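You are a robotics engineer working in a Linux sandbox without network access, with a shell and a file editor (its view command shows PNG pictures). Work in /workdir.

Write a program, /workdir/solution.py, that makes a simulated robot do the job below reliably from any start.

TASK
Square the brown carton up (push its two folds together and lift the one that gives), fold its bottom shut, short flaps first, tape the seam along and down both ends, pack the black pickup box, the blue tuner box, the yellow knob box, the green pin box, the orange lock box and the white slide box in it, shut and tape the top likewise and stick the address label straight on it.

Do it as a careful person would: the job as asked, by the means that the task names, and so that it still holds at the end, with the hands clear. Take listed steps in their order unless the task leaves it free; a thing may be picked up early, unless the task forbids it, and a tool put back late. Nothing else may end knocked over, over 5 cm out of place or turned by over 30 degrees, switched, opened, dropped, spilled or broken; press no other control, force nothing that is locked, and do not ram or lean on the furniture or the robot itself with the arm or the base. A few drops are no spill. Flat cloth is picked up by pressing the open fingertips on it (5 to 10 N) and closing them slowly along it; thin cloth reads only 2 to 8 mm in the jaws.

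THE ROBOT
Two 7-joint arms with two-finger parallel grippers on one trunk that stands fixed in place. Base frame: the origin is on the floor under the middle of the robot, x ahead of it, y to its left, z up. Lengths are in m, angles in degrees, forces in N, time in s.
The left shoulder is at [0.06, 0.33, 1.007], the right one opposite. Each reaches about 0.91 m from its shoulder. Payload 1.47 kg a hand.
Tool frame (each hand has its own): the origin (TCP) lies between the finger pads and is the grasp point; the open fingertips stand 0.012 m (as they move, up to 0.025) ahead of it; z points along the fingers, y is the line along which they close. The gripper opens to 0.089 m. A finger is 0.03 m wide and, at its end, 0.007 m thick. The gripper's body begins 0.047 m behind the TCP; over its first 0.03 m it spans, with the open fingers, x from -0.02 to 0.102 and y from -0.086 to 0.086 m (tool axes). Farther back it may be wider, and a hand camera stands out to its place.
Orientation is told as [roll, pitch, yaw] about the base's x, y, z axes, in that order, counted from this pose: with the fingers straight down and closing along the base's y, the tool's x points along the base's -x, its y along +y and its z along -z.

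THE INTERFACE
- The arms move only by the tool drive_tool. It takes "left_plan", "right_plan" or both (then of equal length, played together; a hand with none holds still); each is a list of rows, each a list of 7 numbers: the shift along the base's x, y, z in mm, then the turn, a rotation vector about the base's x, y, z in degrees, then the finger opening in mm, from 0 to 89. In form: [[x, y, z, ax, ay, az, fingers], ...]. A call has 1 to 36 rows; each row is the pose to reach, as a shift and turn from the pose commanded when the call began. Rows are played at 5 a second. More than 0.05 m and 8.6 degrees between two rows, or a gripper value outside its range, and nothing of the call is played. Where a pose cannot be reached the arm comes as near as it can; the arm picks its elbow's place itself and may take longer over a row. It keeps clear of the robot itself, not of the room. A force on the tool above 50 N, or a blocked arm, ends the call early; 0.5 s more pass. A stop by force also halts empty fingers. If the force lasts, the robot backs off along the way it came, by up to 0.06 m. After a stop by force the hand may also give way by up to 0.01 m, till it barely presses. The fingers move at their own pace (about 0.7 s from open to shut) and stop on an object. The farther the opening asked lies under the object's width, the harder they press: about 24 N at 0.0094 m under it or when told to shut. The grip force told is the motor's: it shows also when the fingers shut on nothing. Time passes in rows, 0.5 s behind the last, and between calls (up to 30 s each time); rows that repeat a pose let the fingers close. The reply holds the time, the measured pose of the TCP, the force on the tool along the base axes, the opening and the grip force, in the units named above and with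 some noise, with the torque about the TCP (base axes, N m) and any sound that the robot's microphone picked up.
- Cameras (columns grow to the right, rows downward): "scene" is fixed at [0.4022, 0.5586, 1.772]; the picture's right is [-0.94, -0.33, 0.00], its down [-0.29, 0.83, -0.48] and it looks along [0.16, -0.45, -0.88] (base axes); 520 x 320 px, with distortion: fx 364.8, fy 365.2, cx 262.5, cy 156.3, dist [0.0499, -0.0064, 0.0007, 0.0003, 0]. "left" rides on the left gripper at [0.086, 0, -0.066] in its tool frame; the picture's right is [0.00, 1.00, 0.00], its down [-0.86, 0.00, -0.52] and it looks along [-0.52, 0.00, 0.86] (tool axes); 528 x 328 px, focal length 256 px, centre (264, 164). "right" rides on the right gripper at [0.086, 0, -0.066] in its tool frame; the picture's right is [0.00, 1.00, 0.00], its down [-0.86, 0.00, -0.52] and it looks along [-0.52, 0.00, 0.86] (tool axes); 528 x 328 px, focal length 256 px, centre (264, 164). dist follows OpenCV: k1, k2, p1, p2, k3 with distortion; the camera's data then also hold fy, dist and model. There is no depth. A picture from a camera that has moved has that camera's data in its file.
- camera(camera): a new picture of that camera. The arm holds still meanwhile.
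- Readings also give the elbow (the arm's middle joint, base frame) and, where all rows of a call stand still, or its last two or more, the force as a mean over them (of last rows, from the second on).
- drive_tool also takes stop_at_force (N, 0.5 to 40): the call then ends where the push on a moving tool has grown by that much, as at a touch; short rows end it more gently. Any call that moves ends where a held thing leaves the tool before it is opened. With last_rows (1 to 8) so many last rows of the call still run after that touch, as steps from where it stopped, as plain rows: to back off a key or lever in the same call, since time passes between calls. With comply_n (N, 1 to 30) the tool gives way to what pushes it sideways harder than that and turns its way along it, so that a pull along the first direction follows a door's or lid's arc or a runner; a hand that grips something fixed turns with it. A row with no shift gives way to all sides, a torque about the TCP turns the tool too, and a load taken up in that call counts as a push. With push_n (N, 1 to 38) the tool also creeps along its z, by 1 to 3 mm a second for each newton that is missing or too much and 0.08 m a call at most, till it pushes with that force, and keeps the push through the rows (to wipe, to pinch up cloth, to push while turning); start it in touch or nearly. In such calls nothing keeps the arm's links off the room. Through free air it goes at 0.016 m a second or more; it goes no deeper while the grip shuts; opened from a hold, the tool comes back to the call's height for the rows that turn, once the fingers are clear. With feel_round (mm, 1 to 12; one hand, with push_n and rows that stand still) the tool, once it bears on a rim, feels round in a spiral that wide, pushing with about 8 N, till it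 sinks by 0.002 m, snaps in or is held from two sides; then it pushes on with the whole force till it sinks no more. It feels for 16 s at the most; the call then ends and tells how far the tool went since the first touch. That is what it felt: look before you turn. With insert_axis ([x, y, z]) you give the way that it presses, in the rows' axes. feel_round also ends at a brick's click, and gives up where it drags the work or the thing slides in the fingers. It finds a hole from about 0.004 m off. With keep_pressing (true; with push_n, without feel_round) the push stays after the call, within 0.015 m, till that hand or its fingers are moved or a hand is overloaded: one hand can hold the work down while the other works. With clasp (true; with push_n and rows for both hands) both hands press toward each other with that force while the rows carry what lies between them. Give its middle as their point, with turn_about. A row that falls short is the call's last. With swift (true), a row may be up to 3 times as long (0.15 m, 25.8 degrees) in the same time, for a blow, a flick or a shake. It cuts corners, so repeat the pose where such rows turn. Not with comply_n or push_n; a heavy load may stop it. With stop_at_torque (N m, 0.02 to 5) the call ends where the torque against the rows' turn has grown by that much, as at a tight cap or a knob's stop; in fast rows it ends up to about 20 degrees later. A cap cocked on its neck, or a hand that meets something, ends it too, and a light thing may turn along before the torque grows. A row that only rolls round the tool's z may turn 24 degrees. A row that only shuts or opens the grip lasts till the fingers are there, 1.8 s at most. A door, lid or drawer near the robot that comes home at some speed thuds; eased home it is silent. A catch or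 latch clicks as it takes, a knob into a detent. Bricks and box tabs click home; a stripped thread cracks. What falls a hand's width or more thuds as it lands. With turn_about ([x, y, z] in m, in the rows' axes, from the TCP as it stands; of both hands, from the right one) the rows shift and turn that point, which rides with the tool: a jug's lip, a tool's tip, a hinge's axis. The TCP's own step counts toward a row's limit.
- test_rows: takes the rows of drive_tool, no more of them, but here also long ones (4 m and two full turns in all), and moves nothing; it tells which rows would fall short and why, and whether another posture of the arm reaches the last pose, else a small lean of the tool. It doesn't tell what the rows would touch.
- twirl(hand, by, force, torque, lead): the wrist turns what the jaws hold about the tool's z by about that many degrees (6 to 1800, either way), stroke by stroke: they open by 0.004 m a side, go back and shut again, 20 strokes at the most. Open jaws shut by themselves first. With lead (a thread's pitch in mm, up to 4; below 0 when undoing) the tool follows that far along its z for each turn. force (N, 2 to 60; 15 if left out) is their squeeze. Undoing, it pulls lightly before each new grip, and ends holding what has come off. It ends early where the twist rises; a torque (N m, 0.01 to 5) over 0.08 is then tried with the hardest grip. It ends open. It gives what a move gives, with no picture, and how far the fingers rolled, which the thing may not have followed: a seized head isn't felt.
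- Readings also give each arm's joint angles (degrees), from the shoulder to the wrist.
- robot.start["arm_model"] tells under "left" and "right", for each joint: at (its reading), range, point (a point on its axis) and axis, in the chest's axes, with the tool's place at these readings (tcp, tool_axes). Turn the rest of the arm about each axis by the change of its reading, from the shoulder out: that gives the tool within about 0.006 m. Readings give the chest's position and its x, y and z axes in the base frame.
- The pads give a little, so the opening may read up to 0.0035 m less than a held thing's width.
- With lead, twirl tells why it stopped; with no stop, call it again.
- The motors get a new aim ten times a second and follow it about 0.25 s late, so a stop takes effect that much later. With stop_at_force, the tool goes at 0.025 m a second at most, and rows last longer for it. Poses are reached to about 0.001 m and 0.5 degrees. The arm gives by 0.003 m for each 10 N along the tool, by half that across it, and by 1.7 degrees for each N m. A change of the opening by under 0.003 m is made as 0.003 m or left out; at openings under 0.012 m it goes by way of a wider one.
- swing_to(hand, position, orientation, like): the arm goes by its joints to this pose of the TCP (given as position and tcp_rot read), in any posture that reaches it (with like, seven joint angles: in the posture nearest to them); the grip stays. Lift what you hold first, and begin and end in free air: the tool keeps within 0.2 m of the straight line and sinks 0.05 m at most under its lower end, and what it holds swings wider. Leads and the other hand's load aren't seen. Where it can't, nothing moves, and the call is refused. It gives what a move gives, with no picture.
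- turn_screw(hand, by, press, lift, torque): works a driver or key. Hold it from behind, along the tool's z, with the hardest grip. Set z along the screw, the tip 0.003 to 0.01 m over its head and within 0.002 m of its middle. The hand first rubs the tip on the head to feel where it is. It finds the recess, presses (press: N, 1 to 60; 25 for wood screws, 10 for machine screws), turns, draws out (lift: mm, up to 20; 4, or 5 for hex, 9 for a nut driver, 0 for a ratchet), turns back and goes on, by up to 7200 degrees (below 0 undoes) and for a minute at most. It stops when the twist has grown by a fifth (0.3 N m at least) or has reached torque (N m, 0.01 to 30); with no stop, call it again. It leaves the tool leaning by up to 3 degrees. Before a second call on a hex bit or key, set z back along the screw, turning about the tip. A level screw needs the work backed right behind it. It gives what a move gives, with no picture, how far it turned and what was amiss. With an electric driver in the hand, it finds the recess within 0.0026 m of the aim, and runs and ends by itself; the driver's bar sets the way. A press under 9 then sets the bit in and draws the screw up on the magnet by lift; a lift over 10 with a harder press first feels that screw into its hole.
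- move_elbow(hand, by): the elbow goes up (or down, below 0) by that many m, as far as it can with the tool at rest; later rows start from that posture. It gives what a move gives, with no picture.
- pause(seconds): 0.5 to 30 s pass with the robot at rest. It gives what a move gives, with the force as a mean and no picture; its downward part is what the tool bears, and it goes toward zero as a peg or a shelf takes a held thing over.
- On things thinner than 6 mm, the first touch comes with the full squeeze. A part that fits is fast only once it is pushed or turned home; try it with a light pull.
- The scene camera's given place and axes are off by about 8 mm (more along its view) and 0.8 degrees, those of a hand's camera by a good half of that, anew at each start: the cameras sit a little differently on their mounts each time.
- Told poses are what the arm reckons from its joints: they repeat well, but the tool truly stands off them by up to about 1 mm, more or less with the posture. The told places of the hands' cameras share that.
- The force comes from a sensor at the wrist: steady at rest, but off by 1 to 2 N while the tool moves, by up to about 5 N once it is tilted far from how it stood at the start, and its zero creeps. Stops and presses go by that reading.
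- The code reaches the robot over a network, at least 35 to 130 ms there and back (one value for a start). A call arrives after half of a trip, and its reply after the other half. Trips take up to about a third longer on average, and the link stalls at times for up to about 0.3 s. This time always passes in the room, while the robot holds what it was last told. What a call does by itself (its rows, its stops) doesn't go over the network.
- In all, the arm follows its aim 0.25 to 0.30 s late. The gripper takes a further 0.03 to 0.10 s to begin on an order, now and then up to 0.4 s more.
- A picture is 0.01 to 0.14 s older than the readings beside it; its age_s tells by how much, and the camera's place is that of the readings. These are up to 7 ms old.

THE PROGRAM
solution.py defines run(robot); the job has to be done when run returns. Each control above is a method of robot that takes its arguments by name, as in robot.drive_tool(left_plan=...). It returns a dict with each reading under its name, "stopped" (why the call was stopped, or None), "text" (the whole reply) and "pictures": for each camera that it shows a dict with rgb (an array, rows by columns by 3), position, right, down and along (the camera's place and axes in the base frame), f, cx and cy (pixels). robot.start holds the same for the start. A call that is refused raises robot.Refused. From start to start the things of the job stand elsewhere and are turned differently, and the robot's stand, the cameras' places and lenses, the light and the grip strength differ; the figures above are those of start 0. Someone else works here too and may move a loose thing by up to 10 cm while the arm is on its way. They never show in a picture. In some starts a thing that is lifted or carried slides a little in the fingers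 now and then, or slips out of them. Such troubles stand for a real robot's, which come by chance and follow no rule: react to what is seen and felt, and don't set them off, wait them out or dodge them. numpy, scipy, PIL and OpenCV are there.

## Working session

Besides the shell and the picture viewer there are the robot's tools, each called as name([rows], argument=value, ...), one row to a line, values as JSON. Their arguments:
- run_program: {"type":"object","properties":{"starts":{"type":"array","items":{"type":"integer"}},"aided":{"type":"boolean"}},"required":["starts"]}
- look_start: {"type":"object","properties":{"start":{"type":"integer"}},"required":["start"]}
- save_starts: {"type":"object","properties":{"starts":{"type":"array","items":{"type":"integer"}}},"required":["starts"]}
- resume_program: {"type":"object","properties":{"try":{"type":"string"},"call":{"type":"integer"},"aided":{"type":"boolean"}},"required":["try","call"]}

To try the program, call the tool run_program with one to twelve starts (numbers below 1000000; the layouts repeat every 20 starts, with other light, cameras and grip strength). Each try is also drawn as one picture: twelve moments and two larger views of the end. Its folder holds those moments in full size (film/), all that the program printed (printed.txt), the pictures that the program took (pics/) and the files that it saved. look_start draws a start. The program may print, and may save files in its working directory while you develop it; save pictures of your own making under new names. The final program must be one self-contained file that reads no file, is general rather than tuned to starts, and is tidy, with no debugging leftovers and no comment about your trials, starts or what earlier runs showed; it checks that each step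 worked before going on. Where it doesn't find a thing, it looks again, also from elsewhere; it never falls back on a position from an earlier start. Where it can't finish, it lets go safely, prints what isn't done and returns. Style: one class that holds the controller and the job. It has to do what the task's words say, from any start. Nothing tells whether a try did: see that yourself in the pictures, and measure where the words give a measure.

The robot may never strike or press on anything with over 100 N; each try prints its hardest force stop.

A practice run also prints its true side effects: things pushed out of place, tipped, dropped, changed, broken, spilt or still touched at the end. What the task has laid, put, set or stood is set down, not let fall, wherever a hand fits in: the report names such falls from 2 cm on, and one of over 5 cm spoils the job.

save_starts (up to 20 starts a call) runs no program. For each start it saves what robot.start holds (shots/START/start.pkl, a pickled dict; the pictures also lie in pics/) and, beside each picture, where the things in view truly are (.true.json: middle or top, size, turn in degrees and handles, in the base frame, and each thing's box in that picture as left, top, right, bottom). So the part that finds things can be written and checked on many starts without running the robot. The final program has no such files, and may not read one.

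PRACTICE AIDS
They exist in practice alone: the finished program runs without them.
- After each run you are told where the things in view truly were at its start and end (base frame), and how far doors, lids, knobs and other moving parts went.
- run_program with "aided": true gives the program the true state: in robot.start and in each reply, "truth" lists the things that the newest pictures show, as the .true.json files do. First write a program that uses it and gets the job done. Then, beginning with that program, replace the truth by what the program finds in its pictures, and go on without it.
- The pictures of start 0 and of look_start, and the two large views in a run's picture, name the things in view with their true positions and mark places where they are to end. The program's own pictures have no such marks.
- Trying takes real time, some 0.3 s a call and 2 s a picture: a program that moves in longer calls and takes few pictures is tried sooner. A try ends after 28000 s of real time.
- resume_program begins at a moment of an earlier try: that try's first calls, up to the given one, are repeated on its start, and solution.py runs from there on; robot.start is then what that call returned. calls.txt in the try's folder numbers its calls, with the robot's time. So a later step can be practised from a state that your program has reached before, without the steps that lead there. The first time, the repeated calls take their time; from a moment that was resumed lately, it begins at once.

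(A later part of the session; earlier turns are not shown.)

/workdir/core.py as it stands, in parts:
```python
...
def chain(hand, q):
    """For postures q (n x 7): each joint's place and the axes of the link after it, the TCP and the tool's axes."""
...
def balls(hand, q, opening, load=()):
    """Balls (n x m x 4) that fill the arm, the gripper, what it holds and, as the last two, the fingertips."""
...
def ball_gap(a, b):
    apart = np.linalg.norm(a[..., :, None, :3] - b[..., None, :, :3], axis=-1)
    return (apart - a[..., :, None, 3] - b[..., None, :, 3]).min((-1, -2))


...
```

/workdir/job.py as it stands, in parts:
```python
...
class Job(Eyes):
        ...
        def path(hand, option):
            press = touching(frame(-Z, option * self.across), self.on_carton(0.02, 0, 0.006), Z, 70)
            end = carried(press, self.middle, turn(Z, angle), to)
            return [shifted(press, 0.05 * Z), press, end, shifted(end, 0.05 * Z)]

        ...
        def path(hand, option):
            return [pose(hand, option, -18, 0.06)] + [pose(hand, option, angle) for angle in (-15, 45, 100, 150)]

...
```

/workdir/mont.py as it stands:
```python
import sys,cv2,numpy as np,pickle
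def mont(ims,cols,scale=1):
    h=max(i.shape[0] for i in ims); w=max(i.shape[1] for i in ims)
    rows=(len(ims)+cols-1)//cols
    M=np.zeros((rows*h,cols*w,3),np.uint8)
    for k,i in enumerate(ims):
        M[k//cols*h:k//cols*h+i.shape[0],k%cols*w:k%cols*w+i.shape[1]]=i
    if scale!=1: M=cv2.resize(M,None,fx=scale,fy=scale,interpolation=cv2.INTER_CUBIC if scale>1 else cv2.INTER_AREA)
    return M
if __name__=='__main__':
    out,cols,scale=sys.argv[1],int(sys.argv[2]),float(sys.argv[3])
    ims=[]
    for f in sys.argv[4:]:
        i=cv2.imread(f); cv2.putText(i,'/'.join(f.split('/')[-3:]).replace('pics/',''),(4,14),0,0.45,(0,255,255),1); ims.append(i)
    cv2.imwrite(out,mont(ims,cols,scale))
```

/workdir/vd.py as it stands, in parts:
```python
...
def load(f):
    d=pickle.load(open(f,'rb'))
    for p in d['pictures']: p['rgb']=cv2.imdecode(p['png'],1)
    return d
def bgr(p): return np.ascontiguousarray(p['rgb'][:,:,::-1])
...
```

run_program(starts=[24,26,28,31,21,33], aided=true)

```text
start 24: the program ran to its end; ended at 342 s after 237 calls; force stops 0; side effects: none; picture: runs/089_start24/film.png
truly, at the start (base frame, m): brown carton middle [0.415, -0.218, 0.852], turned -70.0 degrees; black pickup box middle [0.377, 0.11, 0.866], turned 156.0 degrees; brown carton inside top [0.378, -0.232, 0.923], turned -70.0 degrees; blue tuner box middle [0.533, -0.01, 0.865], turned 62.0 degrees; yellow knob box middle [0.433, 0.01, 0.863], turned -52.0 degrees; green pin box middle [0.353, -0.003, 0.861], turned 13.0 degrees; orange lock box middle [0.408, 0.211, 0.863], turned -30.0 degrees; white slide box middle [0.505, 0.215, 0.865], turned 128.0 degrees; address label middle [0.62, -0.111, 0.932], turned -90.0 degrees; brown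 carton left bottom flap middle [0.33, -0.212, 0.858], turned to 0.0 degrees (shut 90.0, open 0.0); brown carton left wall middle [0.403, -0.185, 0.858], turned to 2.0 degrees (shut 90.0, open 0.0); brown carton front bottom flap middle [0.338, -0.247, 0.852], turned to 0.0 degrees (shut 90.0, open 0.0); brown carton left top flap middle [0.475, -0.159, 0.858], turned to 0.0 degrees (shut 90.0, open 0.0); brown carton front top flap middle [0.491, -0.19, 0.852], turned to 0.0 degrees (shut 90.0, open 0.0); brown carton back bottom flap middle [0.387, -0.378, 0.861], turned to 0.0 degrees (shut 90.0, open 0.0); brown carton back wall middle [0.463, -0.35, 0.861], turned to 178.0 degrees (shut 90.0, open 0.0)
truly, at the end (base frame, m): brown carton middle [0.436, -0.228, 0.852], turned -59.0 degrees; black pickup box middle [0.377, 0.11, 0.866], turned 156.0 degrees; brown carton inside top [0.402, -0.249, 0.923], turned -59.0 degrees; blue tuner box middle [0.533, -0.01, 0.865], turned 62.0 degrees; yellow knob box middle [0.433, 0.01, 0.863], turned -52.0 degrees; green pin box middle [0.353, -0.003, 0.861], turned 13.0 degrees; orange lock box middle [0.408, 0.211, 0.863], turned -30.0 degrees; white slide box middle [0.505, 0.215, 0.865], turned 128.0 degrees; address label middle [0.62, -0.111, 0.932], turned -90.0 degrees; brown carton back bottom flap middle [0.429, -0.376, 0.921], turned to 1.6 degrees (shut 90.0, open 0.0); brown carton back wall middle [0.499, -0.334, 0.922], turned to 151.7 degrees (shut 90.0, open 0.0); red tape gun middle [0.49, -0.583, 0.879], turned 3.0 degrees; brown carton left bottom flap middle [0.347, -0.23, 0.888], turned to 0.5 degrees (shut 90.0, open 0.0); brown carton front bottom flap middle [0.366, -0.27, 0.852], turned to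 0.4 degrees (shut 90.0, open 0.0); brown carton back top flap middle [0.569, -0.292, 0.922], turned to 0.0 degrees (shut 90.0, open 0.0)
truly, parts that move: brown carton left bottom flap turns from 90 (shut) to 0 (open) degrees: 0 at the start, 0 to 0.5 on the way, 0.5 at the end; brown carton left wall turns from 90 (shut) to 0 (open) degrees: 2 at the start, 2 to 104.2 on the way, 28.3 at the end; brown carton front bottom flap turns from 90 (shut) to 0 (open) degrees: 0 at the start, 0 to 0.5 on the way, 0.4 at the end; brown carton left top flap turns from 90 (shut) to 0 (open) degrees: 0 at the start, 0 to 0 on the way, 0 at the end; brown carton front top flap turns from 90 (shut) to 0 (open) degrees: 0 at the start, 0 to 0.1 on the way, 0 at the end; brown carton back bottom flap turns from 90 (shut) to 0 (open) degrees: 0 at the start, 0 to 1.8 on the way, 1.6 at the end; brown carton back wall turns from 90 (shut) to 0 (open) degrees: 178 at the start, 75.8 to 178 on the way, 151.7 at the end; brown carton back top flap turns from 90 (shut) to 0 (open) degrees: 0 at the start, 0 to 0 on the way, 0 at the end
gave up at stand it up mishaps 3 call 237 t=342 real 269 cpu 43

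start 26: the program ran to its end; ended at 772 s after 510 calls; force stops 0; side effects: none; picture: runs/089_start26/film.png
truly, at the start (base frame, m): brown carton middle [0.654, -0.138, 0.852], turned -74.0 degrees; black pickup box middle [0.561, 0.086, 0.866], turned -176.0 degrees; brown carton inside top [0.616, -0.148, 0.923], turned -74.0 degrees; blue tuner box middle [0.557, 0.181, 0.865], turned -108.0 degrees; yellow knob box middle [0.646, 0.101, 0.863], turned -80.0 degrees; green pin box middle [0.658, 0.183, 0.861], turned -140.0 degrees; orange lock box middle [0.737, 0.167, 0.863], turned 102.0 degrees; white slide box middle [0.643, 0.296, 0.865], turned 61.0 degrees; address label middle [0.82, -0.011, 0.932], turned -90.0 degrees; brown carton left bottom flap middle [0.57, -0.125, 0.858], turned to 0.0 degrees (shut 90.0, open 0.0); brown carton front bottom flap middle [0.576, -0.16, 0.852], turned to 0.0 degrees (shut 90.0, open 0.0); brown carton back bottom flap middle [0.614, -0.294, 0.861], turned to 0.0 degrees (shut 90.0, open 0.0); brown carton left wall middle [0.645, -0.104, 0.858], turned to 2.0 degrees (shut 90.0, open 0.0)
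truly, at the end (base frame, m): brown carton middle [0.548, -0.182, 0.966], turned -52.0 degrees; black pickup box middle [0.561, 0.086, 0.866], turned -176.0 degrees; brown carton inside top [0.605, -0.138, 1.006], turned -52.0 degrees; blue tuner box middle [0.557, 0.181, 0.865], turned -108.0 degrees; yellow knob box middle [0.646, 0.101, 0.863], turned -80.0 degrees; green pin box middle [0.658, 0.183, 0.861], turned -140.0 degrees; orange lock box middle [0.737, 0.167, 0.863], turned 102.0 degrees; white slide box middle [0.643, 0.296, 0.865], turned 61.0 degrees; address label middle [0.82, -0.011, 0.932], turned -90.0 degrees
truly, parts that move: brown carton left bottom flap turns from 90 (shut) to 0 (open) degrees: 0 at the start, -0.1 to 135.9 on the way, 89.9 at the end; brown carton front bottom flap turns from 90 (shut) to 0 (open) degrees: 0 at the start, 0 to 90.4 on the way, 90.1 at the end; brown carton back bottom flap turns from 90 (shut) to 0 (open) degrees: 0 at the start, -2.4 to 90.3 on the way, 90.2 at the end; brown carton left wall turns from 90 (shut) to 0 (open) degrees: 2 at the start, 2 to 135 on the way, 89.8 at the end; brown carton back wall turns from 90 (shut) to 0 (open) degrees: 178 at the start, 45 to 178 on the way, 90.2 at the end; brown carton left top flap turns from 90 (shut) to 0 (open) degrees: 0 at the start, -0.2 to 0 on the way, -0.1 at the end; brown carton front top flap turns from 90 (shut) to 0 (open) degrees: 0 at the start, -0.9 to 1 on the way, 0.1 at the end; brown carton back top flap turns from 90 (shut) to 0 (open) degrees: 0 at the start, 0 to 0.8 on the way, 0.7 at the end
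gave up at lay it on its side mishaps 5 call 510 t=772 real 717 cpu 71

start 28: the program ran to its end; ended at 624 s after 426 calls; force stops 0; side effects: none; picture: runs/089_start28/film.png
truly, at the start (base frame, m): brown carton middle [0.576, -0.131, 0.852], turned -90.0 degrees; black pickup box middle [0.505, 0.079, 0.866], turned -92.0 degrees; brown carton inside top [0.537, -0.131, 0.923], turned -90.0 degrees; blue tuner box middle [0.518, 0.194, 0.865], turned -97.0 degrees; yellow knob box middle [0.589, 0.029, 0.863], turned -43.0 degrees; green pin box middle [0.673, 0.103, 0.861], turned 124.0 degrees; orange lock box middle [0.634, 0.27, 0.863], turned -63.0 degrees; white slide box middle [0.676, 0.19, 0.865], turned 35.0 degrees; address label middle [0.77, -0.011, 0.932], turned -90.0 degrees; brown carton front bottom flap middle [0.495, -0.131, 0.852], turned to 0.0 degrees (shut 90.0, open 0.0); brown carton left bottom flap middle [0.499, -0.096, 0.858], turned to 0.0 degrees (shut 90.0, open 0.0); brown carton back bottom flap middle [0.496, -0.271, 0.861], turned to 0.0 degrees (shut 90.0, open 0.0); brown carton right bottom flap middle [0.5, -0.306, 0.854], turned to -0.0 degrees (shut 90.0, open 0.0); brown carton left wall middle [0.576, -0.096, 0.858], turned to 2.0 degrees (shut 90.0, open 0.0); brown carton back wall middle [0.577, -0.271, 0.861], turned to 178.0 degrees (shut 90.0, open 0.0); brown carton right wall middle [0.577, -0.306, 0.854], turned to 2.0 degrees (shut 90.0, open 0.0)
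truly, at the end (base frame, m): brown carton middle [0.498, -0.182, 0.966], turned -58.0 degrees; black pickup box middle [0.505, 0.079, 0.866], turned -92.0 degrees; brown carton inside top [0.559, -0.144, 1.006], turned -58.0 degrees; blue tuner box middle [0.518, 0.194, 0.865], turned -97.0 degrees; yellow knob box middle [0.589, 0.029, 0.863], turned -43.0 degrees; green pin box middle [0.673, 0.103, 0.861], turned 124.0 degrees; orange lock box middle [0.634, 0.27, 0.863], turned -63.0 degrees; white slide box middle [0.676, 0.19, 0.865], turned 35.0 degrees; address label middle [0.77, -0.011, 0.932], turned -90.0 degrees; brown carton front bottom flap middle [0.529, -0.163, 1.014], turned to 87.6 degrees (shut 90.0, open 0.0)
truly, parts that move: brown carton front bottom flap turns from 90 (shut) to 0 (open) degrees: 0 at the start, 0 to 87.7 on the way, 87.6 at the end; brown carton left bottom flap turns from 90 (shut) to 0 (open) degrees: 0 at the start, -0.1 to 135.6 on the way, 89.5 at the end; brown carton back bottom flap turns from 90 (shut) to 0 (open) degrees: 0 at the start, -2.2 to 87.6 on the way, 87.5 at the end; brown carton right bottom flap turns from 90 (shut) to 0 (open) degrees: -0 at the start, -0 to 153.7 on the way, 92.7 at the end; brown carton left wall turns from 90 (shut) to 0 (open) degrees: 2 at the start, 2 to 135 on the way, 89.9 at the end; brown carton back wall turns from 90 (shut) to 0 (open) degrees: 178 at the start, 45 to 178 on the way, 90.1 at the end; brown carton right wall turns from 90 (shut) to 0 (open) degrees: 2 at the start, 2 to 135 on the way, 89.9 at the end; brown carton back top flap turns from 90 (shut) to 0 (open) degrees: 0 at the start, 0 to 1.2 on the way, 0.9 at the end
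gave up at lay it on its side mishaps 3 call 426 t=624 real 587 cpu 68

start 31: the program ran to its end; ended at 658 s after 436 calls; force stops 0; side effects: none; picture: runs/089_start31/film.png
truly, at the start (base frame, m): brown carton middle [0.608, -0.308, 0.852], turned -73.0 degrees; black pickup box middle [0.533, -0.079, 0.866], turned -76.0 degrees; brown carton inside top [0.571, -0.319, 0.923], turned -73.0 degrees; blue tuner box middle [0.53, 0.041, 0.865], turned 27.0 degrees; yellow knob box middle [0.653, -0.102, 0.863], turned 97.0 degrees; green pin box middle [0.556, 0.145, 0.861], turned -28.0 degrees; orange lock box middle [0.642, 0.131, 0.863], turned -10.0 degrees; white slide box middle [0.684, 0.014, 0.865], turned -92.0 degrees; address label middle [0.77, -0.161, 0.932], turned -90.0 degrees; brown carton left bottom flap middle [0.524, -0.297, 0.858], turned to 0.0 degrees (shut 90.0, open 0.0); brown carton front bottom flap middle [0.531, -0.332, 0.852], turned to 0.0 degrees (shut 90.0, open 0.0); brown carton left wall middle [0.598, -0.274, 0.858], turned to 2.0 degrees (shut 90.0, open 0.0)
truly, at the end (base frame, m): brown carton middle [0.495, -0.316, 0.966], turned -59.0 degrees; black pickup box middle [0.533, -0.079, 0.866], turned -76.0 degrees; brown carton inside top [0.556, -0.278, 1.006], turned -59.0 degrees; blue tuner box middle [0.53, 0.041, 0.865], turned 27.0 degrees; yellow knob box middle [0.653, -0.102, 0.863], turned 97.0 degrees; green pin box middle [0.556, 0.145, 0.861], turned -28.0 degrees; orange lock box middle [0.642, 0.131, 0.863], turned -10.0 degrees; white slide box middle [0.684, 0.014, 0.865], turned -92.0 degrees; address label middle [0.77, -0.161, 0.932], turned -90.0 degrees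; brown carton front bottom flap middle [0.525, -0.297, 1.012], turned to 90.3 degrees (shut 90.0, open 0.0); brown carton left bottom flap middle [0.519, -0.219, 1.008], turned to 90.0 degrees (shut 90.0, open 0.0); brown carton back bottom flap middle [0.589, -0.262, 1.012], turned to 90.1 degrees (shut 90.0, open 0.0); brown carton left wall middle [0.501, -0.188, 0.966], turned to 88.7 degrees (shut 90.0, open 0.0)
truly, parts that move: brown carton left bottom flap turns from 90 (shut) to 0 (open) degrees: 0 at the start, -0.1 to 140.6 on the way, 90 at the end; brown carton front bottom flap turns from 90 (shut) to 0 (open) degrees: 0 at the start, 0 to 90.4 on the way, 90.3 at the end; brown carton left wall turns from 90 (shut) to 0 (open) degrees: 2 at the start, 2 to 135 on the way, 88.7 at the end; brown carton left top flap turns from 90 (shut) to 0 (open) degrees: 0 at the start, -0.1 to 0 on the way, -0.1 at the end; brown carton back bottom flap turns from 90 (shut) to 0 (open) degrees: 0 at the start, -2.6 to 90.3 on the way, 90.1 at the end; brown carton front top flap turns from 90 (shut) to 0 (open) degrees: 0 at the start, -0.1 to 1.2 on the way, 0.8 at the end; brown carton back wall turns from 90 (shut) to 0 (open) degrees: 178 at the start, 45 to 178 on the way, 91.3 at the end; brown carton back top flap turns from 90 (shut) to 0 (open) degrees: 0 at the start, 0 to 1.1 on the way, 0 at the end
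gave up at lay it on its side mishaps 4 call 436 t=658 real 595 cpu 70

start 21: the program ran to its end; ended at 620 s after 435 calls; force stops 0; side effects: none; picture: runs/089_start21/film.png
truly, at the start (base frame, m): brown carton middle [0.585, -0.18, 0.852], turned -55.0 degrees; black pickup box middle [0.667, 0.249, 0.866], turned -176.0 degrees; brown carton inside top [0.553, -0.203, 0.923], turned -55.0 degrees; blue tuner box middle [0.564, 0.252, 0.865], turned 126.0 degrees; yellow knob box middle [0.51, 0.008, 0.863], turned -25.0 degrees; green pin box middle [0.479, 0.237, 0.861], turned 81.0 degrees; orange lock box middle [0.631, 0.015, 0.863], turned -90.0 degrees; white slide box middle [0.594, 0.112, 0.865], turned 179.0 degrees; address label middle [0.77, -0.061, 0.932], turned -90.0 degrees; brown carton left bottom flap middle [0.502, -0.195, 0.858], turned to 0.0 degrees (shut 90.0, open 0.0); brown carton front bottom flap middle [0.518, -0.226, 0.852], turned to 0.0 degrees (shut 90.0, open 0.0); brown carton left wall middle [0.565, -0.151, 0.858], turned to 2.0 degrees (shut 90.0, open 0.0); brown carton left top flap middle [0.629, -0.107, 0.858], turned to 0.0 degrees (shut 90.0, open 0.0); brown carton back bottom flap middle [0.598, -0.342, 0.861], turned to 0.0 degrees (shut 90.0, open 0.0); brown carton front top flap middle [0.652, -0.134, 0.852], turned to 0.0 degrees (shut 90.0, open 0.0); brown carton back wall middle [0.665, -0.295, 0.861], turned to 178.0 degrees (shut 90.0, open 0.0)
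truly, at the end (base frame, m): brown carton middle [0.497, -0.235, 0.966], turned -59.0 degrees; black pickup box middle [0.667, 0.249, 0.866], turned -176.0 degrees; brown carton inside top [0.558, -0.198, 1.006], turned -59.0 degrees; blue tuner box middle [0.564, 0.252, 0.865], turned 126.0 degrees; yellow knob box middle [0.51, 0.008, 0.863], turned -25.0 degrees; green pin box middle [0.479, 0.237, 0.861], turned 81.0 degrees; orange lock box middle [0.631, 0.015, 0.863], turned -90.0 degrees; white slide box middle [0.594, 0.112, 0.865], turned 179.0 degrees; address label middle [0.77, -0.061, 0.932], turned -90.0 degrees; brown carton front bottom flap middle [0.528, -0.217, 1.012], turned to 90.3 degrees (shut 90.0, open 0.0)
truly, parts that move: brown carton left bottom flap turns from 90 (shut) to 0 (open) degrees: 0 at the start, -0.5 to 144.2 on the way, 90 at the end; brown carton front bottom flap turns from 90 (shut) to 0 (open) degrees: 0 at the start, 0 to 90.3 on the way, 90.3 at the end; brown carton left wall turns from 90 (shut) to 0 (open) degrees: 2 at the start, 2 to 135 on the way, 89.6 at the end; brown carton left top flap turns from 90 (shut) to 0 (open) degrees: 0 at the start, -0.4 to 0 on the way, -0.3 at the end; brown carton back bottom flap turns from 90 (shut) to 0 (open) degrees: 0 at the start, -3.2 to 90.3 on the way, 90.1 at the end; brown carton front top flap turns from 90 (shut) to 0 (open) degrees: 0 at the start, -0.2 to 1.1 on the way, 0.8 at the end; brown carton back wall turns from 90 (shut) to 0 (open) degrees: 178 at the start, 45 to 178 on the way, 90.4 at the end; brown carton back top flap turns from 90 (shut) to 0 (open) degrees: 0 at the start, 0 to 0.5 on the way, 0.1 at the end
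gave up at lay it on its side mishaps 3 call 435 t=620 real 576 cpu 68

start 33: the program ran to its end; ended at 687 s after 455 calls; force stops 0; side effects: none; picture: runs/089_start33/film.png
truly, at the start (base frame, m): brown carton middle [0.485, -0.227, 0.852], turned -86.0 degrees; black pickup box middle [0.493, -0.022, 0.866], turned -18.0 degrees; brown carton inside top [0.446, -0.23, 0.923], turned -86.0 degrees; blue tuner box middle [0.448, 0.123, 0.865], turned 88.0 degrees; yellow knob box middle [0.587, -0.017, 0.863], turned -55.0 degrees; green pin box middle [0.392, -0.039, 0.861], turned -10.0 degrees; orange lock box middle [0.581, 0.056, 0.863], turned -178.0 degrees; white slide box middle [0.522, 0.17, 0.865], turned 60.0 degrees; address label middle [0.67, -0.111, 0.932], turned -90.0 degrees; brown carton left bottom flap middle [0.406, -0.198, 0.858], turned to 0.0 degrees (shut 90.0, open 0.0); brown carton front bottom flap middle [0.404, -0.233, 0.852], turned to 0.0 degrees (shut 90.0, open 0.0); brown carton left wall middle [0.483, -0.192, 0.858], turned to 2.0 degrees (shut 90.0, open 0.0); brown carton back bottom flap middle [0.414, -0.373, 0.861], turned to 0.0 degrees (shut 90.0, open 0.0); brown carton back wall middle [0.496, -0.367, 0.861], turned to 178.0 degrees (shut 90.0, open 0.0); brown carton left top flap middle [0.56, -0.187, 0.858], turned to 0.0 degrees (shut 90.0, open 0.0); brown carton front top flap middle [0.566, -0.221, 0.852], turned to 0.0 degrees (shut 90.0, open 0.0)
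truly, at the end (base frame, m): brown carton middle [0.425, -0.281, 0.966], turned -66.0 degrees; black pickup box middle [0.419, 0.037, 0.866], turned -16.0 degrees; brown carton inside top [0.49, -0.252, 1.006], turned -66.0 degrees; yellow knob box middle [0.587, -0.017, 0.863], turned -55.0 degrees; green pin box middle [0.392, -0.039, 0.861], turned -10.0 degrees; brown carton front bottom flap middle [0.457, -0.266, 1.012], turned to 90.3 degrees (shut 90.0, open 0.0); brown carton back bottom flap middle [0.525, -0.241, 1.012], turned to 90.1 degrees (shut 90.0, open 0.0); brown carton left bottom flap middle [0.461, -0.189, 1.008], turned to 90.0 degrees (shut 90.0, open 0.0); brown carton front top flap middle [0.425, -0.281, 0.885], turned to 1.1 degrees (shut 90.0, open 0.0); brown carton right top flap middle [0.535, -0.351, 0.889], turned to -0.0 degrees (shut 90.0, open 0.0); red tape gun middle [0.562, -0.55, 0.879], turned 21.0 degrees; brown carton left wall middle [0.447, -0.156, 0.966], turned to 88.1 degrees (shut 90.0, open 0.0); brown carton back wall middle [0.557, -0.226, 0.966], turned to 91.9 degrees (shut 90.0, open 0.0)
truly, parts that move: brown carton left bottom flap turns from 90 (shut) to 0 (open) degrees: 0 at the start, -0.1 to 146.2 on the way, 90 at the end; brown carton front bottom flap turns from 90 (shut) to 0 (open) degrees: 0 at the start, 0 to 90.3 on the way, 90.3 at the end; brown carton left wall turns from 90 (shut) to 0 (open) degrees: 2 at the start, 2 to 135 on the way, 88.1 at the end; brown carton back bottom flap turns from 90 (shut) to 0 (open) degrees: 0 at the start, -2.6 to 90.3 on the way, 90.1 at the end; brown carton back wall turns from 90 (shut) to 0 (open) degrees: 178 at the start, 45 to 178 on the way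, 91.9 at the end; brown carton left top flap turns from 90 (shut) to 0 (open) degrees: 0 at the start, -0.1 to 0 on the way, -0.1 at the end; brown carton front top flap turns from 90 (shut) to 0 (open) degrees: 0 at the start, 0 to 1.1 on the way, 1.1 at the end; brown carton back top flap turns from 90 (shut) to 0 (open) degrees: 0 at the start, 0 to 0.5 on the way, 0.4 at the end
gave up at lay it on its side mishaps 3 call 455 t=687 real 621 cpu 70
```

```bash
cd /workdir; cat > lg.sh <<'E'
#!/bin/bash
# lg.sh RUNGLOB : the trouble lines of the logs
for d in runs/$1*; do echo "== ${d#runs/}"; grep -a 'BAD\|Could not\|refused\|lacks\|stop:\|TILTED\|!!\|NOT \|FAILED\|Error\|posture asked\|text:' $d/log.txt | grep -av "text: \['heard: snap'\]" | cut -c1-${W:-190} | head -${N:-9}; done
E
chmod +x lg.sh; ./lg.sh 089
```

```text
== 089_start21
   stop: stopped in row 3 (right hand): the held thing left the tool; the commanded pose is now the measured one set() [0.0, 69.8]
#327 t=489 BAD d20 carton [0.56 1.  ] [ 559 -198  -59   89   90   83   54   95] err [  1   0   0   0   0  -7 -36   5] 
   refused left [-40. -79.  91. 133.  46.  12. 138.] it found no way there; nothing moved
   refused left [-22. -69.  63. 126.  25.  17. 138.] it found no way there; nothing moved
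   refused left [-40. -79.  91. 133.  46.  12. 138.] it found no way there; nothing moved
   posture asked [-36. -64.  60. 129.  42.  33. 114.] got [-32. -60.  59. 130.  34.  30. 119.]
   posture asked [-41. -69.  58. 136.  57.  36. 135.] got [-35. -61.  57. 137.  45.  29. 143.]
   refused left [-40. -79.  91. 133.  46.  12. 138.] it found no way there; nothing moved
   refused left [-40. -79.  91. 133.  46.  12. 138.] it found no way there; nothing moved
== 089_start24
Could not stand it up: the flap is not between the fingers 0.0
   refused left [  45.   47.   45.  103. -139.   84.   42.] it found no way there; nothing moved
   refused left [  45.   47.   45.  103. -139.   84.   42.] it found no way there; nothing moved
   refused left [  45.   47.   45.  103. -139.   84.   42.] it found no way there; nothing moved
   refused left [  45.   47.   45.  103. -139.   84.   42.] it found no way there; nothing moved
   refused left [  45.   47.   45.  103. -139.   84.   42.] it found no way there; nothing moved
Could not stand it up: the arms found no way to the work
   refused left [  58.   41.   28.  102. -131.   77.   48.] it found no way there; nothing moved
   refused left [  58.   41.   28.  102. -131.   77.   48.] it found no way there; nothing moved
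== 089_start26
   posture asked [ -2.  52.  45.   7.  -5. 147.  88.] got [ -6.  34.  18.  39.  17. 134.  77.]
   refused right [ 71.   5. -28.  84.  93. -36.  41.] it found no way there; nothing moved
   refused right [ 22.  -1. -21.  61.  59. -12.  78.] it found no way there; nothing moved
[19,64 d8 6N*] [-6,64 d8 6N*] [-32,64 d8 6N*] [-58,64 d8 6N*] [-83,64 d8 7N*] [-109,64 d8 3N*] [-123,16 d13 5N*] [-123,-6 d14 5N]    !! a move ended early (row 2: the arm would meet the othe
   text: ['right hand out of reach, approached as far as the arm can: row 2 (row 2: the arm would meet the other arm; short by 0.004 m and 0.0 degrees)']
Could not tape the bottom to the other end: a move ended early (row 2: the arm would meet the other arm; short by 0.004 m and 0.0)
   text: ['right hand out of reach, approached as far as the arm can: row 1 (row 1: the arm would meet the other arm; short by 0.014 m and 0.0 degrees)']
   travel lacks 6 mm
   refused left [-24.  40.  76.  66.  -8.  74.  66.] it found no way there; nothing moved
== 089_start28
   posture asked [ 43.  24.  54.  27. -75. 140. 101.] got [ 46.  21.  40.  29. -64. 137. 100.]
#62 t=72 BAD d1 carton [0.51 1.  ] [ 577 -202  -88    1   -6   -1    2    4] err [ 0 -1  2 -1 -6 -1  2  4] 
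   refused left [-37. -78.  91. 140.  58.   8. 126.] it found no way there; nothing moved
   refused left [-36. -70.  61. 136.  34.  15. 105.] it found no way there; nothing moved
   posture asked [ -20. -102.   43.  166.   45.   37.  133.] got [ 35. -40.  26. 147. 114. -57.  56.]
   posture asked [-29. -90.  67. 153.  52.  22. 130.] got [-11. -19.  73. 135. 102. -57.  58.]
   refused left [-37. -78.  91. 140.  58.   8. 126.] it found no way there; nothing moved
   posture asked [-13. -54.  73. 145.  89. -15. 107.] got [-17. -58.  73. 139. 112. -11.  84.]
   refused left [-37. -78.  91. 140.  58.   8. 126.] it found no way there; nothing moved
== 089_start31
Could not tape the bottom from one end: the hand finds nothing to press on
   refused right [  6. -21.  22.  95. 111. -33.  23.] it found no way there; nothing moved
   refused right [-49.   5.  51. 102.  58.  -9. -28.] it found no way there; nothing moved
#344 t=541 BAD d23 carton [0.49 1.  ] [ 558 -279  -59   88   82   50   59   87] err [  1   0  -1   0  -8 -50 -31  -3] 
   refused left [-30. -67.  74. 114.  21.  24. 128.] it found no way there; nothing moved
   refused left [-45. -80.  80. 121.  37.  26. 131.] it found no way there; nothing moved
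   posture asked [-42. -63.  62. 119.  37.  41. 104.] got [-38. -57.  62. 120.  27.  38. 111.]
   posture asked [-48. -80.  59. 124.  46.  40. 145.] got [-35. -59.  60. 127.   8.  30. 172.]
   refused left [-46. -97.  89. 119.  32.  18. 156.] it found no way there; nothing moved
== 089_start33
   posture asked [ 15. -75.  -2. 145. -12.  65.  78.] got [ 68. -49. -11. 123. 134. -79. -60.]
#331 t=522 BAD d20 carton [0.51 1.  ] [ 491 -253  -66   88   80   82   55   87] err [  0   0   0   0 -10  -8 -35  -3] 
   posture asked [  7. -46.  42. 126.  19.  29. 101.] got [ 22. -39.  32. 126.  -7.  28. 119.]
   posture asked [-24. -76.  72. 135.  39.  22. 130.] got [-22. -71.  71. 136.  29.  19. 137.]
   refused left [-33. -79.  91. 133.  46.  12. 138.] it found no way there; nothing moved
   refused left [-35. -72.  63. 133.  24.  17. 120.] it found no way there; nothing moved
   posture asked [ -18. -101.   47.  163.   36.   36.  146.] got [ 37. -33.  31. 144. 110. -66.  64.]
   posture asked [-25. -90.  69. 148.  41.  24. 142.] got [-27. -26.  92. 126. 109. -55.  56.]
   refused left [-33. -79.  91. 133.  46.  12. 138.] it found no way there; nothing moved
```

```bash
cd /workdir; cat > tr.py <<'E'
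import pickle,glob,sys; from core import *
np.set_printoptions(linewidth=220,suppress=True)
def trace(d):
    f=open(f'{d}/trace.pkl','rb'); out=[]
    while True:
        try: out.append(pickle.load(f))
        except EOFError: return out
def swings(pattern):
    for d in sorted(glob.glob(pattern)):
        last=None
        for n,k,a,r in trace(d):
            if k=='swing_to' and last: h=a['hand']; yield d,n,h,vec(*last[h+'_joint angles']),vec(*a['like']),r if isinstance(r,str) else vec(*r[h+'_joint angles']),vec(*last[HANDS[h=='left']+'_joint angles']),last
            if isinstance(r,dict) and 'left_joint angles' in r: last=r
E
cat > t4.py <<'E'
from tr import *
seen=[]; cnt=0
for d,n,h,a,b,r,o,last in swings('runs/089*'):
    cnt+=1
    bad=isinstance(r,str) or abs(r-b)[[1,3,4,5,6]].max()>8
    if not bad or any(abs(b-x).max()<9 for x in seen): continue
    seen.append(b); way=np.linspace(a,b,9); B=balls(h,way,50); O=balls(HANDS[h=='left'],o[None],50); pl=chain(h,b[None])[0]
    own=ball_gap(B[:,15:],B[:,:10]); col={x:ball_gap(B[:,10:],np.array([(*(SHOULDER[x]-Z*k),.055) for k in (0,.1,.2)])).min() for x in HANDS}
    print(d[-2:],n,h[0],a.round().astype(int),b.round().astype(int),'REF' if isinstance(r,str) else 'got',f"own {1000*own.min():.0f} other {1000*ball_gap(B,O).min():.0f} col {1000*col['left']:.0f} {1000*col['right']:.0f} elbow",pl[3][0].round(2),'wrist',pl[4][0].round(2),'tcp',pl[6][0].round(2))
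print(cnt)
E
python t4.py | head -48
```

```text
21 330 l [-18 -59  66 127  32  20 115] [-40 -79  91 133  46  12 138] REF own 119 other 140 col 253 196 elbow [-0.12  0.1   1.06] wrist [ 0.2  -0.02  1.02] tcp [ 0.46 -0.06  1.01]
21 333 l [ -2 -57  36 119   1  23 140] [-22 -69  63 126  25  17 138] REF own 118 other 158 col 292 251 elbow [-0.17  0.19  1.14] wrist [ 0.11 -0.01  1.22] tcp [ 0.34 -0.12  1.25]
21 339 l [-38 -64  69 133  46  25 115] [-36 -64  60 129  42  33 114] got own 129 other 257 col 252 302 elbow [-0.12  0.15  1.16] wrist [0.21 0.05 1.23] tcp [0.46 0.03 1.18]
21 341 l [-40 -58  24 139  66  59 133] [-41 -69  58 136  57  36 135] got own 111 other 266 col 217 373 elbow [-0.11  0.12  1.14] wrist [0.23 0.09 1.22] tcp [0.48 0.11 1.15]
21 366 l [-51 -78  10 126  54  59 103] [-48 -79  37 128  52  44 114] REF own 123 other 252 col 272 439 elbow [-0.1   0.1   1.11] wrist [0.17 0.12 1.33] tcp [0.42 0.17 1.34]
21 368 l [-49 -61   3  97  46  71 110] [-53 -76  12  91  27  59 110] REF own 118 other 234 col 399 500 elbow [-0.1   0.11  1.13] wrist [-0.03  0.08  1.47] tcp [0.18 0.17 1.6 ]
21 373 l [-39 -59  31  96  46  22 121] [-40 -69  61 114  46  17 130] REF own 122 other 193 col 333 285 elbow [-0.11  0.12  1.13] wrist [ 0.17 -0.03  1.27] tcp [ 0.41 -0.09  1.34]
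21 395 l [-80 -76  92 157  34  20 163] [-60 -77  91 145  39  15 151] REF own 113 other 236 col 137 395 elbow [-0.04  0.06  1.07] wrist [0.3  0.13 1.01] tcp [0.54 0.23 0.97]
21 411 l [-16 -58  58 122  29  28 113] [-42 -71  51 126  34  16  98] REF own 128 other 172 col 289 299 elbow [-0.11  0.12  1.14] wrist [0.2  0.06 1.28] tcp [0.45 0.06 1.36]
21 416 l [  0 -70  45 140  41  18 116] [-31 -76  72 135  39  22 130] REF own 122 other 205 col 218 244 elbow [-0.15  0.14  1.09] wrist [0.17 0.01 1.14] tcp [ 0.42 -0.03  1.13]
21 419 l [ -7 -50  51 145  27   5 111] [-12 -32  63 159  14 -17 109] got own 115 other 265 col 138 342 elbow [-0.06  0.26  1.27] wrist [0.2  0.13 1.07] tcp [0.41 0.   1.  ]
21 423 l [-13 -61  54 142  27  17 114] [ -1 -80  57 146  30  33 128] got own 122 other 255 col 195 299 elbow [-0.22  0.28  1.08] wrist [0.04 0.07 1.18] tcp [ 0.28 -0.02  1.16]
21 424 l [  7 -71  53 148   8  29 144] [ 13 -99  58 151  30  49 144] got own 111 other 239 col 173 276 elbow [-0.24  0.35  0.99] wrist [-0.05  0.1   1.15] tcp [0.19 0.01 1.14]
21 425 l [ 29 -76  52 152  -9  43 174] [ -9 -87  65 143  35  35 137] got own 106 other 219 col 174 256 elbow [-0.22  0.24  1.04] wrist [0.05 0.03 1.15] tcp [ 0.29 -0.03  1.13]
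21 428 l [ -5 -79  54 135  17  42 142] [ -5 -71  42 130  12  52 111] got own 114 other 218 col 254 295 elbow [-0.2   0.27  1.14] wrist [0.04 0.08 1.31] tcp [0.29 0.03 1.26]
24 129 l [  45   20   35  116 -139   76   48] [  45   47   45  103 -139   84   42] REF own 110 other 37 col 330 42 elbow [0.21 0.13 1.18] wrist [ 0.15 -0.16  0.99] tcp [ 0.34 -0.33  0.94]
24 174 l [  47    9   27  118 -109   63   75] [  58   41   28  102 -131   77   48] REF own 114 other 35 col 311 38 elbow [0.16 0.12 1.2 ] wrist [ 0.15 -0.17  1.  ] tcp [ 0.34 -0.33  0.94]
26 158 r [-15  42  43  31   2 129  79] [ -2  52  45   7  -5 147  88] got own 50 other 212 col 656 399 elbow [ 0.31 -0.3   1.16] wrist [ 0.57 -0.33  1.39] tcp [ 0.51 -0.22  1.17]
26 278 r [21  2 10 86 70 -6 76] [ 71   5 -28  84  93 -36  41] REF own 101 other 119 col 480 428 elbow [ 0.11 -0.27  1.3 ] wrist [ 0.35 -0.04  1.39] tcp [ 0.61 -0.08  1.39]
26 283 r [ 20   0   7  82  44   2 103] [ 22  -1 -21  61  59 -12  78] REF own 117 other 211 col 615 447 elbow [ 0.11 -0.33  1.3 ] wrist [ 0.36 -0.33  1.54] tcp [ 0.52 -0.44  1.71]
26 323 l [-24  44  74  73  -9  66  63] [-24  40  76  66  -8  74  66] REF own 116 other 41 col 481 571 elbow [0.26 0.36 1.22] wrist [0.54 0.19 1.34] tcp [ 0.6  -0.01  1.18]
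26 402 l [ 23 -18  14 117  -1  35  72] [ -7 -52  45 129  15  24 105] got own 129 other 220 col 281 372 elbow [-0.14  0.27  1.22] wrist [0.14 0.08 1.29] tcp [ 0.37 -0.03  1.27]
26 403 l [  7 -44  37 129 -13  24 126] [-37 -86  77 141  32  14 137] REF own 119 other 179 col 219 258 elbow [-0.14  0.12  1.04] wrist [0.19 0.03 1.09] tcp [0.45 0.01 1.12]
26 408 l [-21 -66  73 135  36   9 154] [-44 -94  93 136  38  10 150] REF own 114 other 127 col 242 207 elbow [-0.11  0.09  0.98] wrist [0.23 0.01 0.98] tcp [ 0.49 -0.02  1.  ]
26 412 l [-20 -57  43 108  68  10 113] [-28 -71  60 124  51  12 125] REF own 123 other 169 col 289 277 elbow [-0.16  0.16  1.13] wrist [ 0.13 -0.    1.24] tcp [ 0.36 -0.09  1.32]
26 414 l [-24 -54  38  97  62  19 119] [-42 -64  52 121  56  38 127] got own 122 other 243 col 303 390 elbow [-0.1   0.13  1.16] wrist [0.22 0.06 1.3 ] tcp [0.47 0.04 1.28]
26 416 l [-58 -74  66 145  48  55 137] [-52 -85  79 140  44  33 143] REF own 112 other 244 col 193 333 elbow [-0.08  0.07  1.04] wrist [0.27 0.07 1.07] tcp [0.51 0.17 1.03]
26 418 l [-54 -74  46 137  32  70 136] [-28 -95  69 148  14  55 147] got own 105 other 273 col 174 288 elbow [-0.18  0.15  1.  ] wrist [0.15 0.06 1.11] tcp [0.37 0.19 1.09]
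26 419 l [-21 -78  67 148  -8  54 166] [-32 -90  73 145  23  34 142] REF own 102 other 258 col 174 275 elbow [-0.16  0.13  1.02] wrist [0.17 0.04 1.1 ] tcp [0.42 0.1  1.1 ]
26 421 l [-25 -82  59 138  -5  61 153] [  3 -61  34 131  -9  53 130] got own 102 other 279 col 212 294 elbow [-0.18  0.31  1.19] wrist [0.09 0.13 1.33] tcp [0.34 0.1  1.26]
26 429 l [ 34 -37  10 122  -5  30 101] [  7 -56  38 126   9  24 117] got own 127 other 254 col 297 387 elbow [-0.16  0.33  1.2 ] wrist [0.07 0.1  1.34] tcp [ 0.28 -0.05  1.36]
26 435 l [-12 -70  67 131  29  37 140] [ -8 -68  51 122  22  51 134] got own 115 other 162 col 266 222 elbow [-0.19  0.25  1.15] wrist [0.03 0.03 1.3 ] tcp [ 0.27 -0.06  1.24]
26 436 l [ -3 -62  51 123  12  49 140] [  5 -86  46 139  23  34 130] REF own 112 other 212 col 230 295 elbow [-0.23  0.32  1.06] wrist [-0.03  0.09  1.24] tcp [ 0.2  -0.02  1.28]
26 438 l [ -2 -56  40 105   7  63 135] [-25 -64  57 118  26  39 120] got own 109 other 172 col 323 297 elbow [-0.15  0.19  1.16] wrist [ 0.12 -0.    1.28] tcp [ 0.37 -0.07  1.25]
26 441 l [-67 -79  91 145  59  -9  94] [-52 -82  84 143  46   2 115] REF own 119 other 245 col 189 343 elbow [-0.08  0.07  1.05] wrist [0.27 0.08 1.05] tcp [0.53 0.11 1.09]
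26 443 l [-62 -79  80 146  56  -2  89] [-82 -71  65 137  69  18 110] got own 122 other 246 col 187 423 elbow [0.07 0.06 1.12] wrist [0.36 0.24 1.18] tcp [0.55 0.42 1.18]
26 444 l [-76 -61  64 139  52   9 122] [-102  -62   49  127   83   38  131] got own 120 other 285 col 220 560 elbow [0.15 0.1  1.17] wrist [0.34 0.37 1.29] tcp [0.5  0.57 1.26]
26 460 l [-20 -55  38 146 -11  36 142] [-32 -75  66 141  14  23 146] got own 115 other 234 col 202 304 elbow [-0.15  0.14  1.1 ] wrist [0.19 0.06 1.16] tcp [0.45 0.06 1.15]
26 467 l [-42 -88  61 156  31  37 139] [-44 -88  41 144  20  50 130] got own 116 other 307 col 146 392 elbow [-0.13  0.1   1.06] wrist [0.17 0.15 1.25] tcp [0.38 0.29 1.22]
26 470 l [-45 -64  56 138 -28  29 160] [-40 -75  66 139   1  22 150] REF own 112 other 246 col 234 330 elbow [-0.12  0.12  1.11] wrist [0.22 0.07 1.16] tcp [0.48 0.1  1.16]
26 472 l [-41 -63  49 133 -28  34 152] [-25 -79  46 137   1  32 146] got own 113 other 310 col 254 359 elbow [-0.18  0.18  1.1 ] wrist [0.12 0.09 1.26] tcp [0.37 0.11 1.3 ]
26 473 l [-17 -70  44 136 -21  34 161] [-10 -96  42 140  29  29 138] got own 110 other 308 col 224 356 elbow [-0.22  0.24  1.02] wrist [-0.    0.09  1.24] tcp [0.23 0.03 1.34]
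26 474 l [ 38 -23  53 115 100 -77  41] [-27 -95  67 138  34  20 144] got own 61 other 152 col 233 227 elbow [-0.18  0.15  1.  ] wrist [0.11 0.   1.13] tcp [ 0.35 -0.05  1.2 ]
26 489 l [-14 -72  56 134  37  14  89] [-29 -82  74 135  33  11 123] REF own 124 other 146 col 246 218 elbow [-0.17  0.15  1.06] wrist [ 0.14 -0.01  1.12] tcp [ 0.39 -0.09  1.16]
26 491 l [-13 -68  41 120  30  29  83] [   4 -100   61  128   38   45  101] REF own 127 other 171 col 279 186 elbow [-0.24  0.3   0.98] wrist [-0.14  0.02  1.16] tcp [ 0.07 -0.14  1.19]
26 492 l [-13 -68  41 120  30  29  83] [-15 -58  31  99  25  44  81] REF own 128 other 287 col 314 394 elbow [-0.15  0.25  1.2 ] wrist [0.03 0.1  1.47] tcp [0.26 0.01 1.52]
26 496 l [ -1 -56  25 141  82  22  79] [-16 -68  48 140  64  18 105] got own 128 other 264 col 205 369 elbow [-0.18  0.22  1.15] wrist [0.13 0.09 1.25] tcp [0.38 0.04 1.28]
26 497 l [ 43 -24  25 122 104 -44  40] [-30 -80  70 138  47  13 130] got own 93 other 171 col 227 252 elbow [-0.16  0.14  1.08] wrist [0.16 0.02 1.14] tcp [ 0.41 -0.03  1.18]Exception ignored on flushing sys.stdout:
BrokenPipeError: [Errno 32] Broken pipe
```

```bash
cd /workdir; cat > t5.py <<'E'
from tr import *
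ok,bad=[],[]
for d,n,h,a,b,r,o,last in swings('runs/089*'):
    if isinstance(r,str):
        if chain(h,b[None])[0][3][0,0]<-.03: bad.append(balls(h,b[None],50)[0])
    else: ok.append(balls(h,r[None],50)[0])
ok,bad=np.array(ok),np.array(bad)
for x in (-.1,-.14,-.18,-.22,-.26,-.3):
    f=lambda B:(np.hypot(B[...,0]-x,B[...,1])-B[...,3]).min(1)
    print(x,'ok',(1000*np.sort(f(ok))[[0,1,2,5,10]]).round(),'bad',(1000*np.percentile(f(bad),[0,25,50,75,90,100])).round())
T=trace('runs/089_start24')
for n,k,a,r in T[93:108]:
    if k!='camera': print(n,k,a.get('hand'),np.round(a.get('like',0)),'' if isinstance(r,str) else (np.round(r['left_joint angles']),r['left_position'],r['left_ft_force']))
E
python t5.py | cut -c1-220; grep -a -A5 'STEP 2' runs/089_start24/log.txt | cut -c1-220; python - <<'E'
import sys; sys.path.insert(0,'/workdir')
from vd import *
d=load('runs/089_start24/look005.pkl'); print(d['infos'][0]['kind']); cv2.imwrite('v/a.png',mont([bgr(p) for p in d['pictures']],3,.7))
E
```

```text
-0.1 ok [18. 18. 21. 27. 29.] bad [-12.   7.  13.  27.  42.  92.]
-0.14 ok [30. 31. 34. 38. 44.] bad [-40.  31.  36.  43.  54. 124.]
-0.18 ok [52. 53. 55. 63. 65.] bad [-19.  53.  57.  68.  76. 141.]
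-0.22 ok [79. 81. 84. 87. 94.] bad [ 21.  78.  83.  92. 104. 159.]
-0.26 ok [110. 112. 112. 117. 122.] bad [ 61. 106. 109. 118. 137. 180.]
-0.3 ok [140. 141. 142. 144. 148.] bad [100. 135. 140. 153. 172. 207.]
97 swing_to left [ 50. -23.   6. 129.  -6.  30.  75.] (array([ 49., -23.,   7., 129.,  -6.,  30.,  75.]), [0.3522, -0.0898, 1.1588], [0.2, 0.0, 0.2])
98 swing_to left [ 14. -35.   6. 106. -37.  51.  66.] (array([ 12., -36.,   7., 106., -35.,  50.,  65.]), [0.4675, 0.2526, 1.4312], [0.5, -0.2, -0.1])
99 swing_to left [-22. -48.   7.  83. -67.  73.  57.] (array([-20., -48.,   7.,  82., -68.,  74.,  56.]), [0.1159, 0.497, 1.6548], [0.7, -0.3, 0.0])
100 swing_to left [  1. -22.  17.  95. -92.  73.  56.] (array([  0., -22.,  18.,  95., -91.,  73.,  56.]), [0.4803, 0.3694, 1.5327], [0.9, 0.1, 0.4])
101 swing_to left [  24.    4.   27.  107. -116.   73.   55.] (array([  22.,    4.,   29.,  107., -116.,   73.,   55.]), [0.588, 0.0025, 1.2742], [1.1, -0.3, 0.3])
102 swing_to left [  47.   30.   37.  119. -140.   73.   54.] (array([  48.,   30.,   35.,  119., -140.,   73.,   54.]), [0.2985, -0.2897, 0.9536], [-0.1, -0.5, -0.5])
103 drive_tool None 0 (array([  48.,   30.,   36.,  119., -140.,   72.,   54.]), [0.2981, -0.2911, 0.9552], [0.7, 0.3, 0.7])
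107 drive_tool None 0 (array([  49.,   40.,   32.,  105., -146.,   68.,   52.]), [0.351, -0.3367, 0.9359], [0.4, 0.6, 0.6])
108 drive_tool None 0 (array([  48.,   40.,   32.,  105., -146.,   68.,   52.]), [0.3512, -0.3364, 0.9358], [0.8, 0.5, 0.2])
#96 t=155 STEP 2 stand it up
   stand_up: [(-0.03, 60.0, 1.0)] cost 1.6 L 1.4 R 0.0 gap 35
#106 t=168  d5 there True [ 0.55  0.22 -3.01  0.16 -5.39] true off [-1 -2  0 -6 -1  1  3  1]
Could not stand it up: the flap is not between the fingers 0.0
#108 t=173 RECOVER
   look: [(25, 50, -90), (25, 50, -90)] cost 1.0 L 0.6 R 0.4 gap 265
there
```

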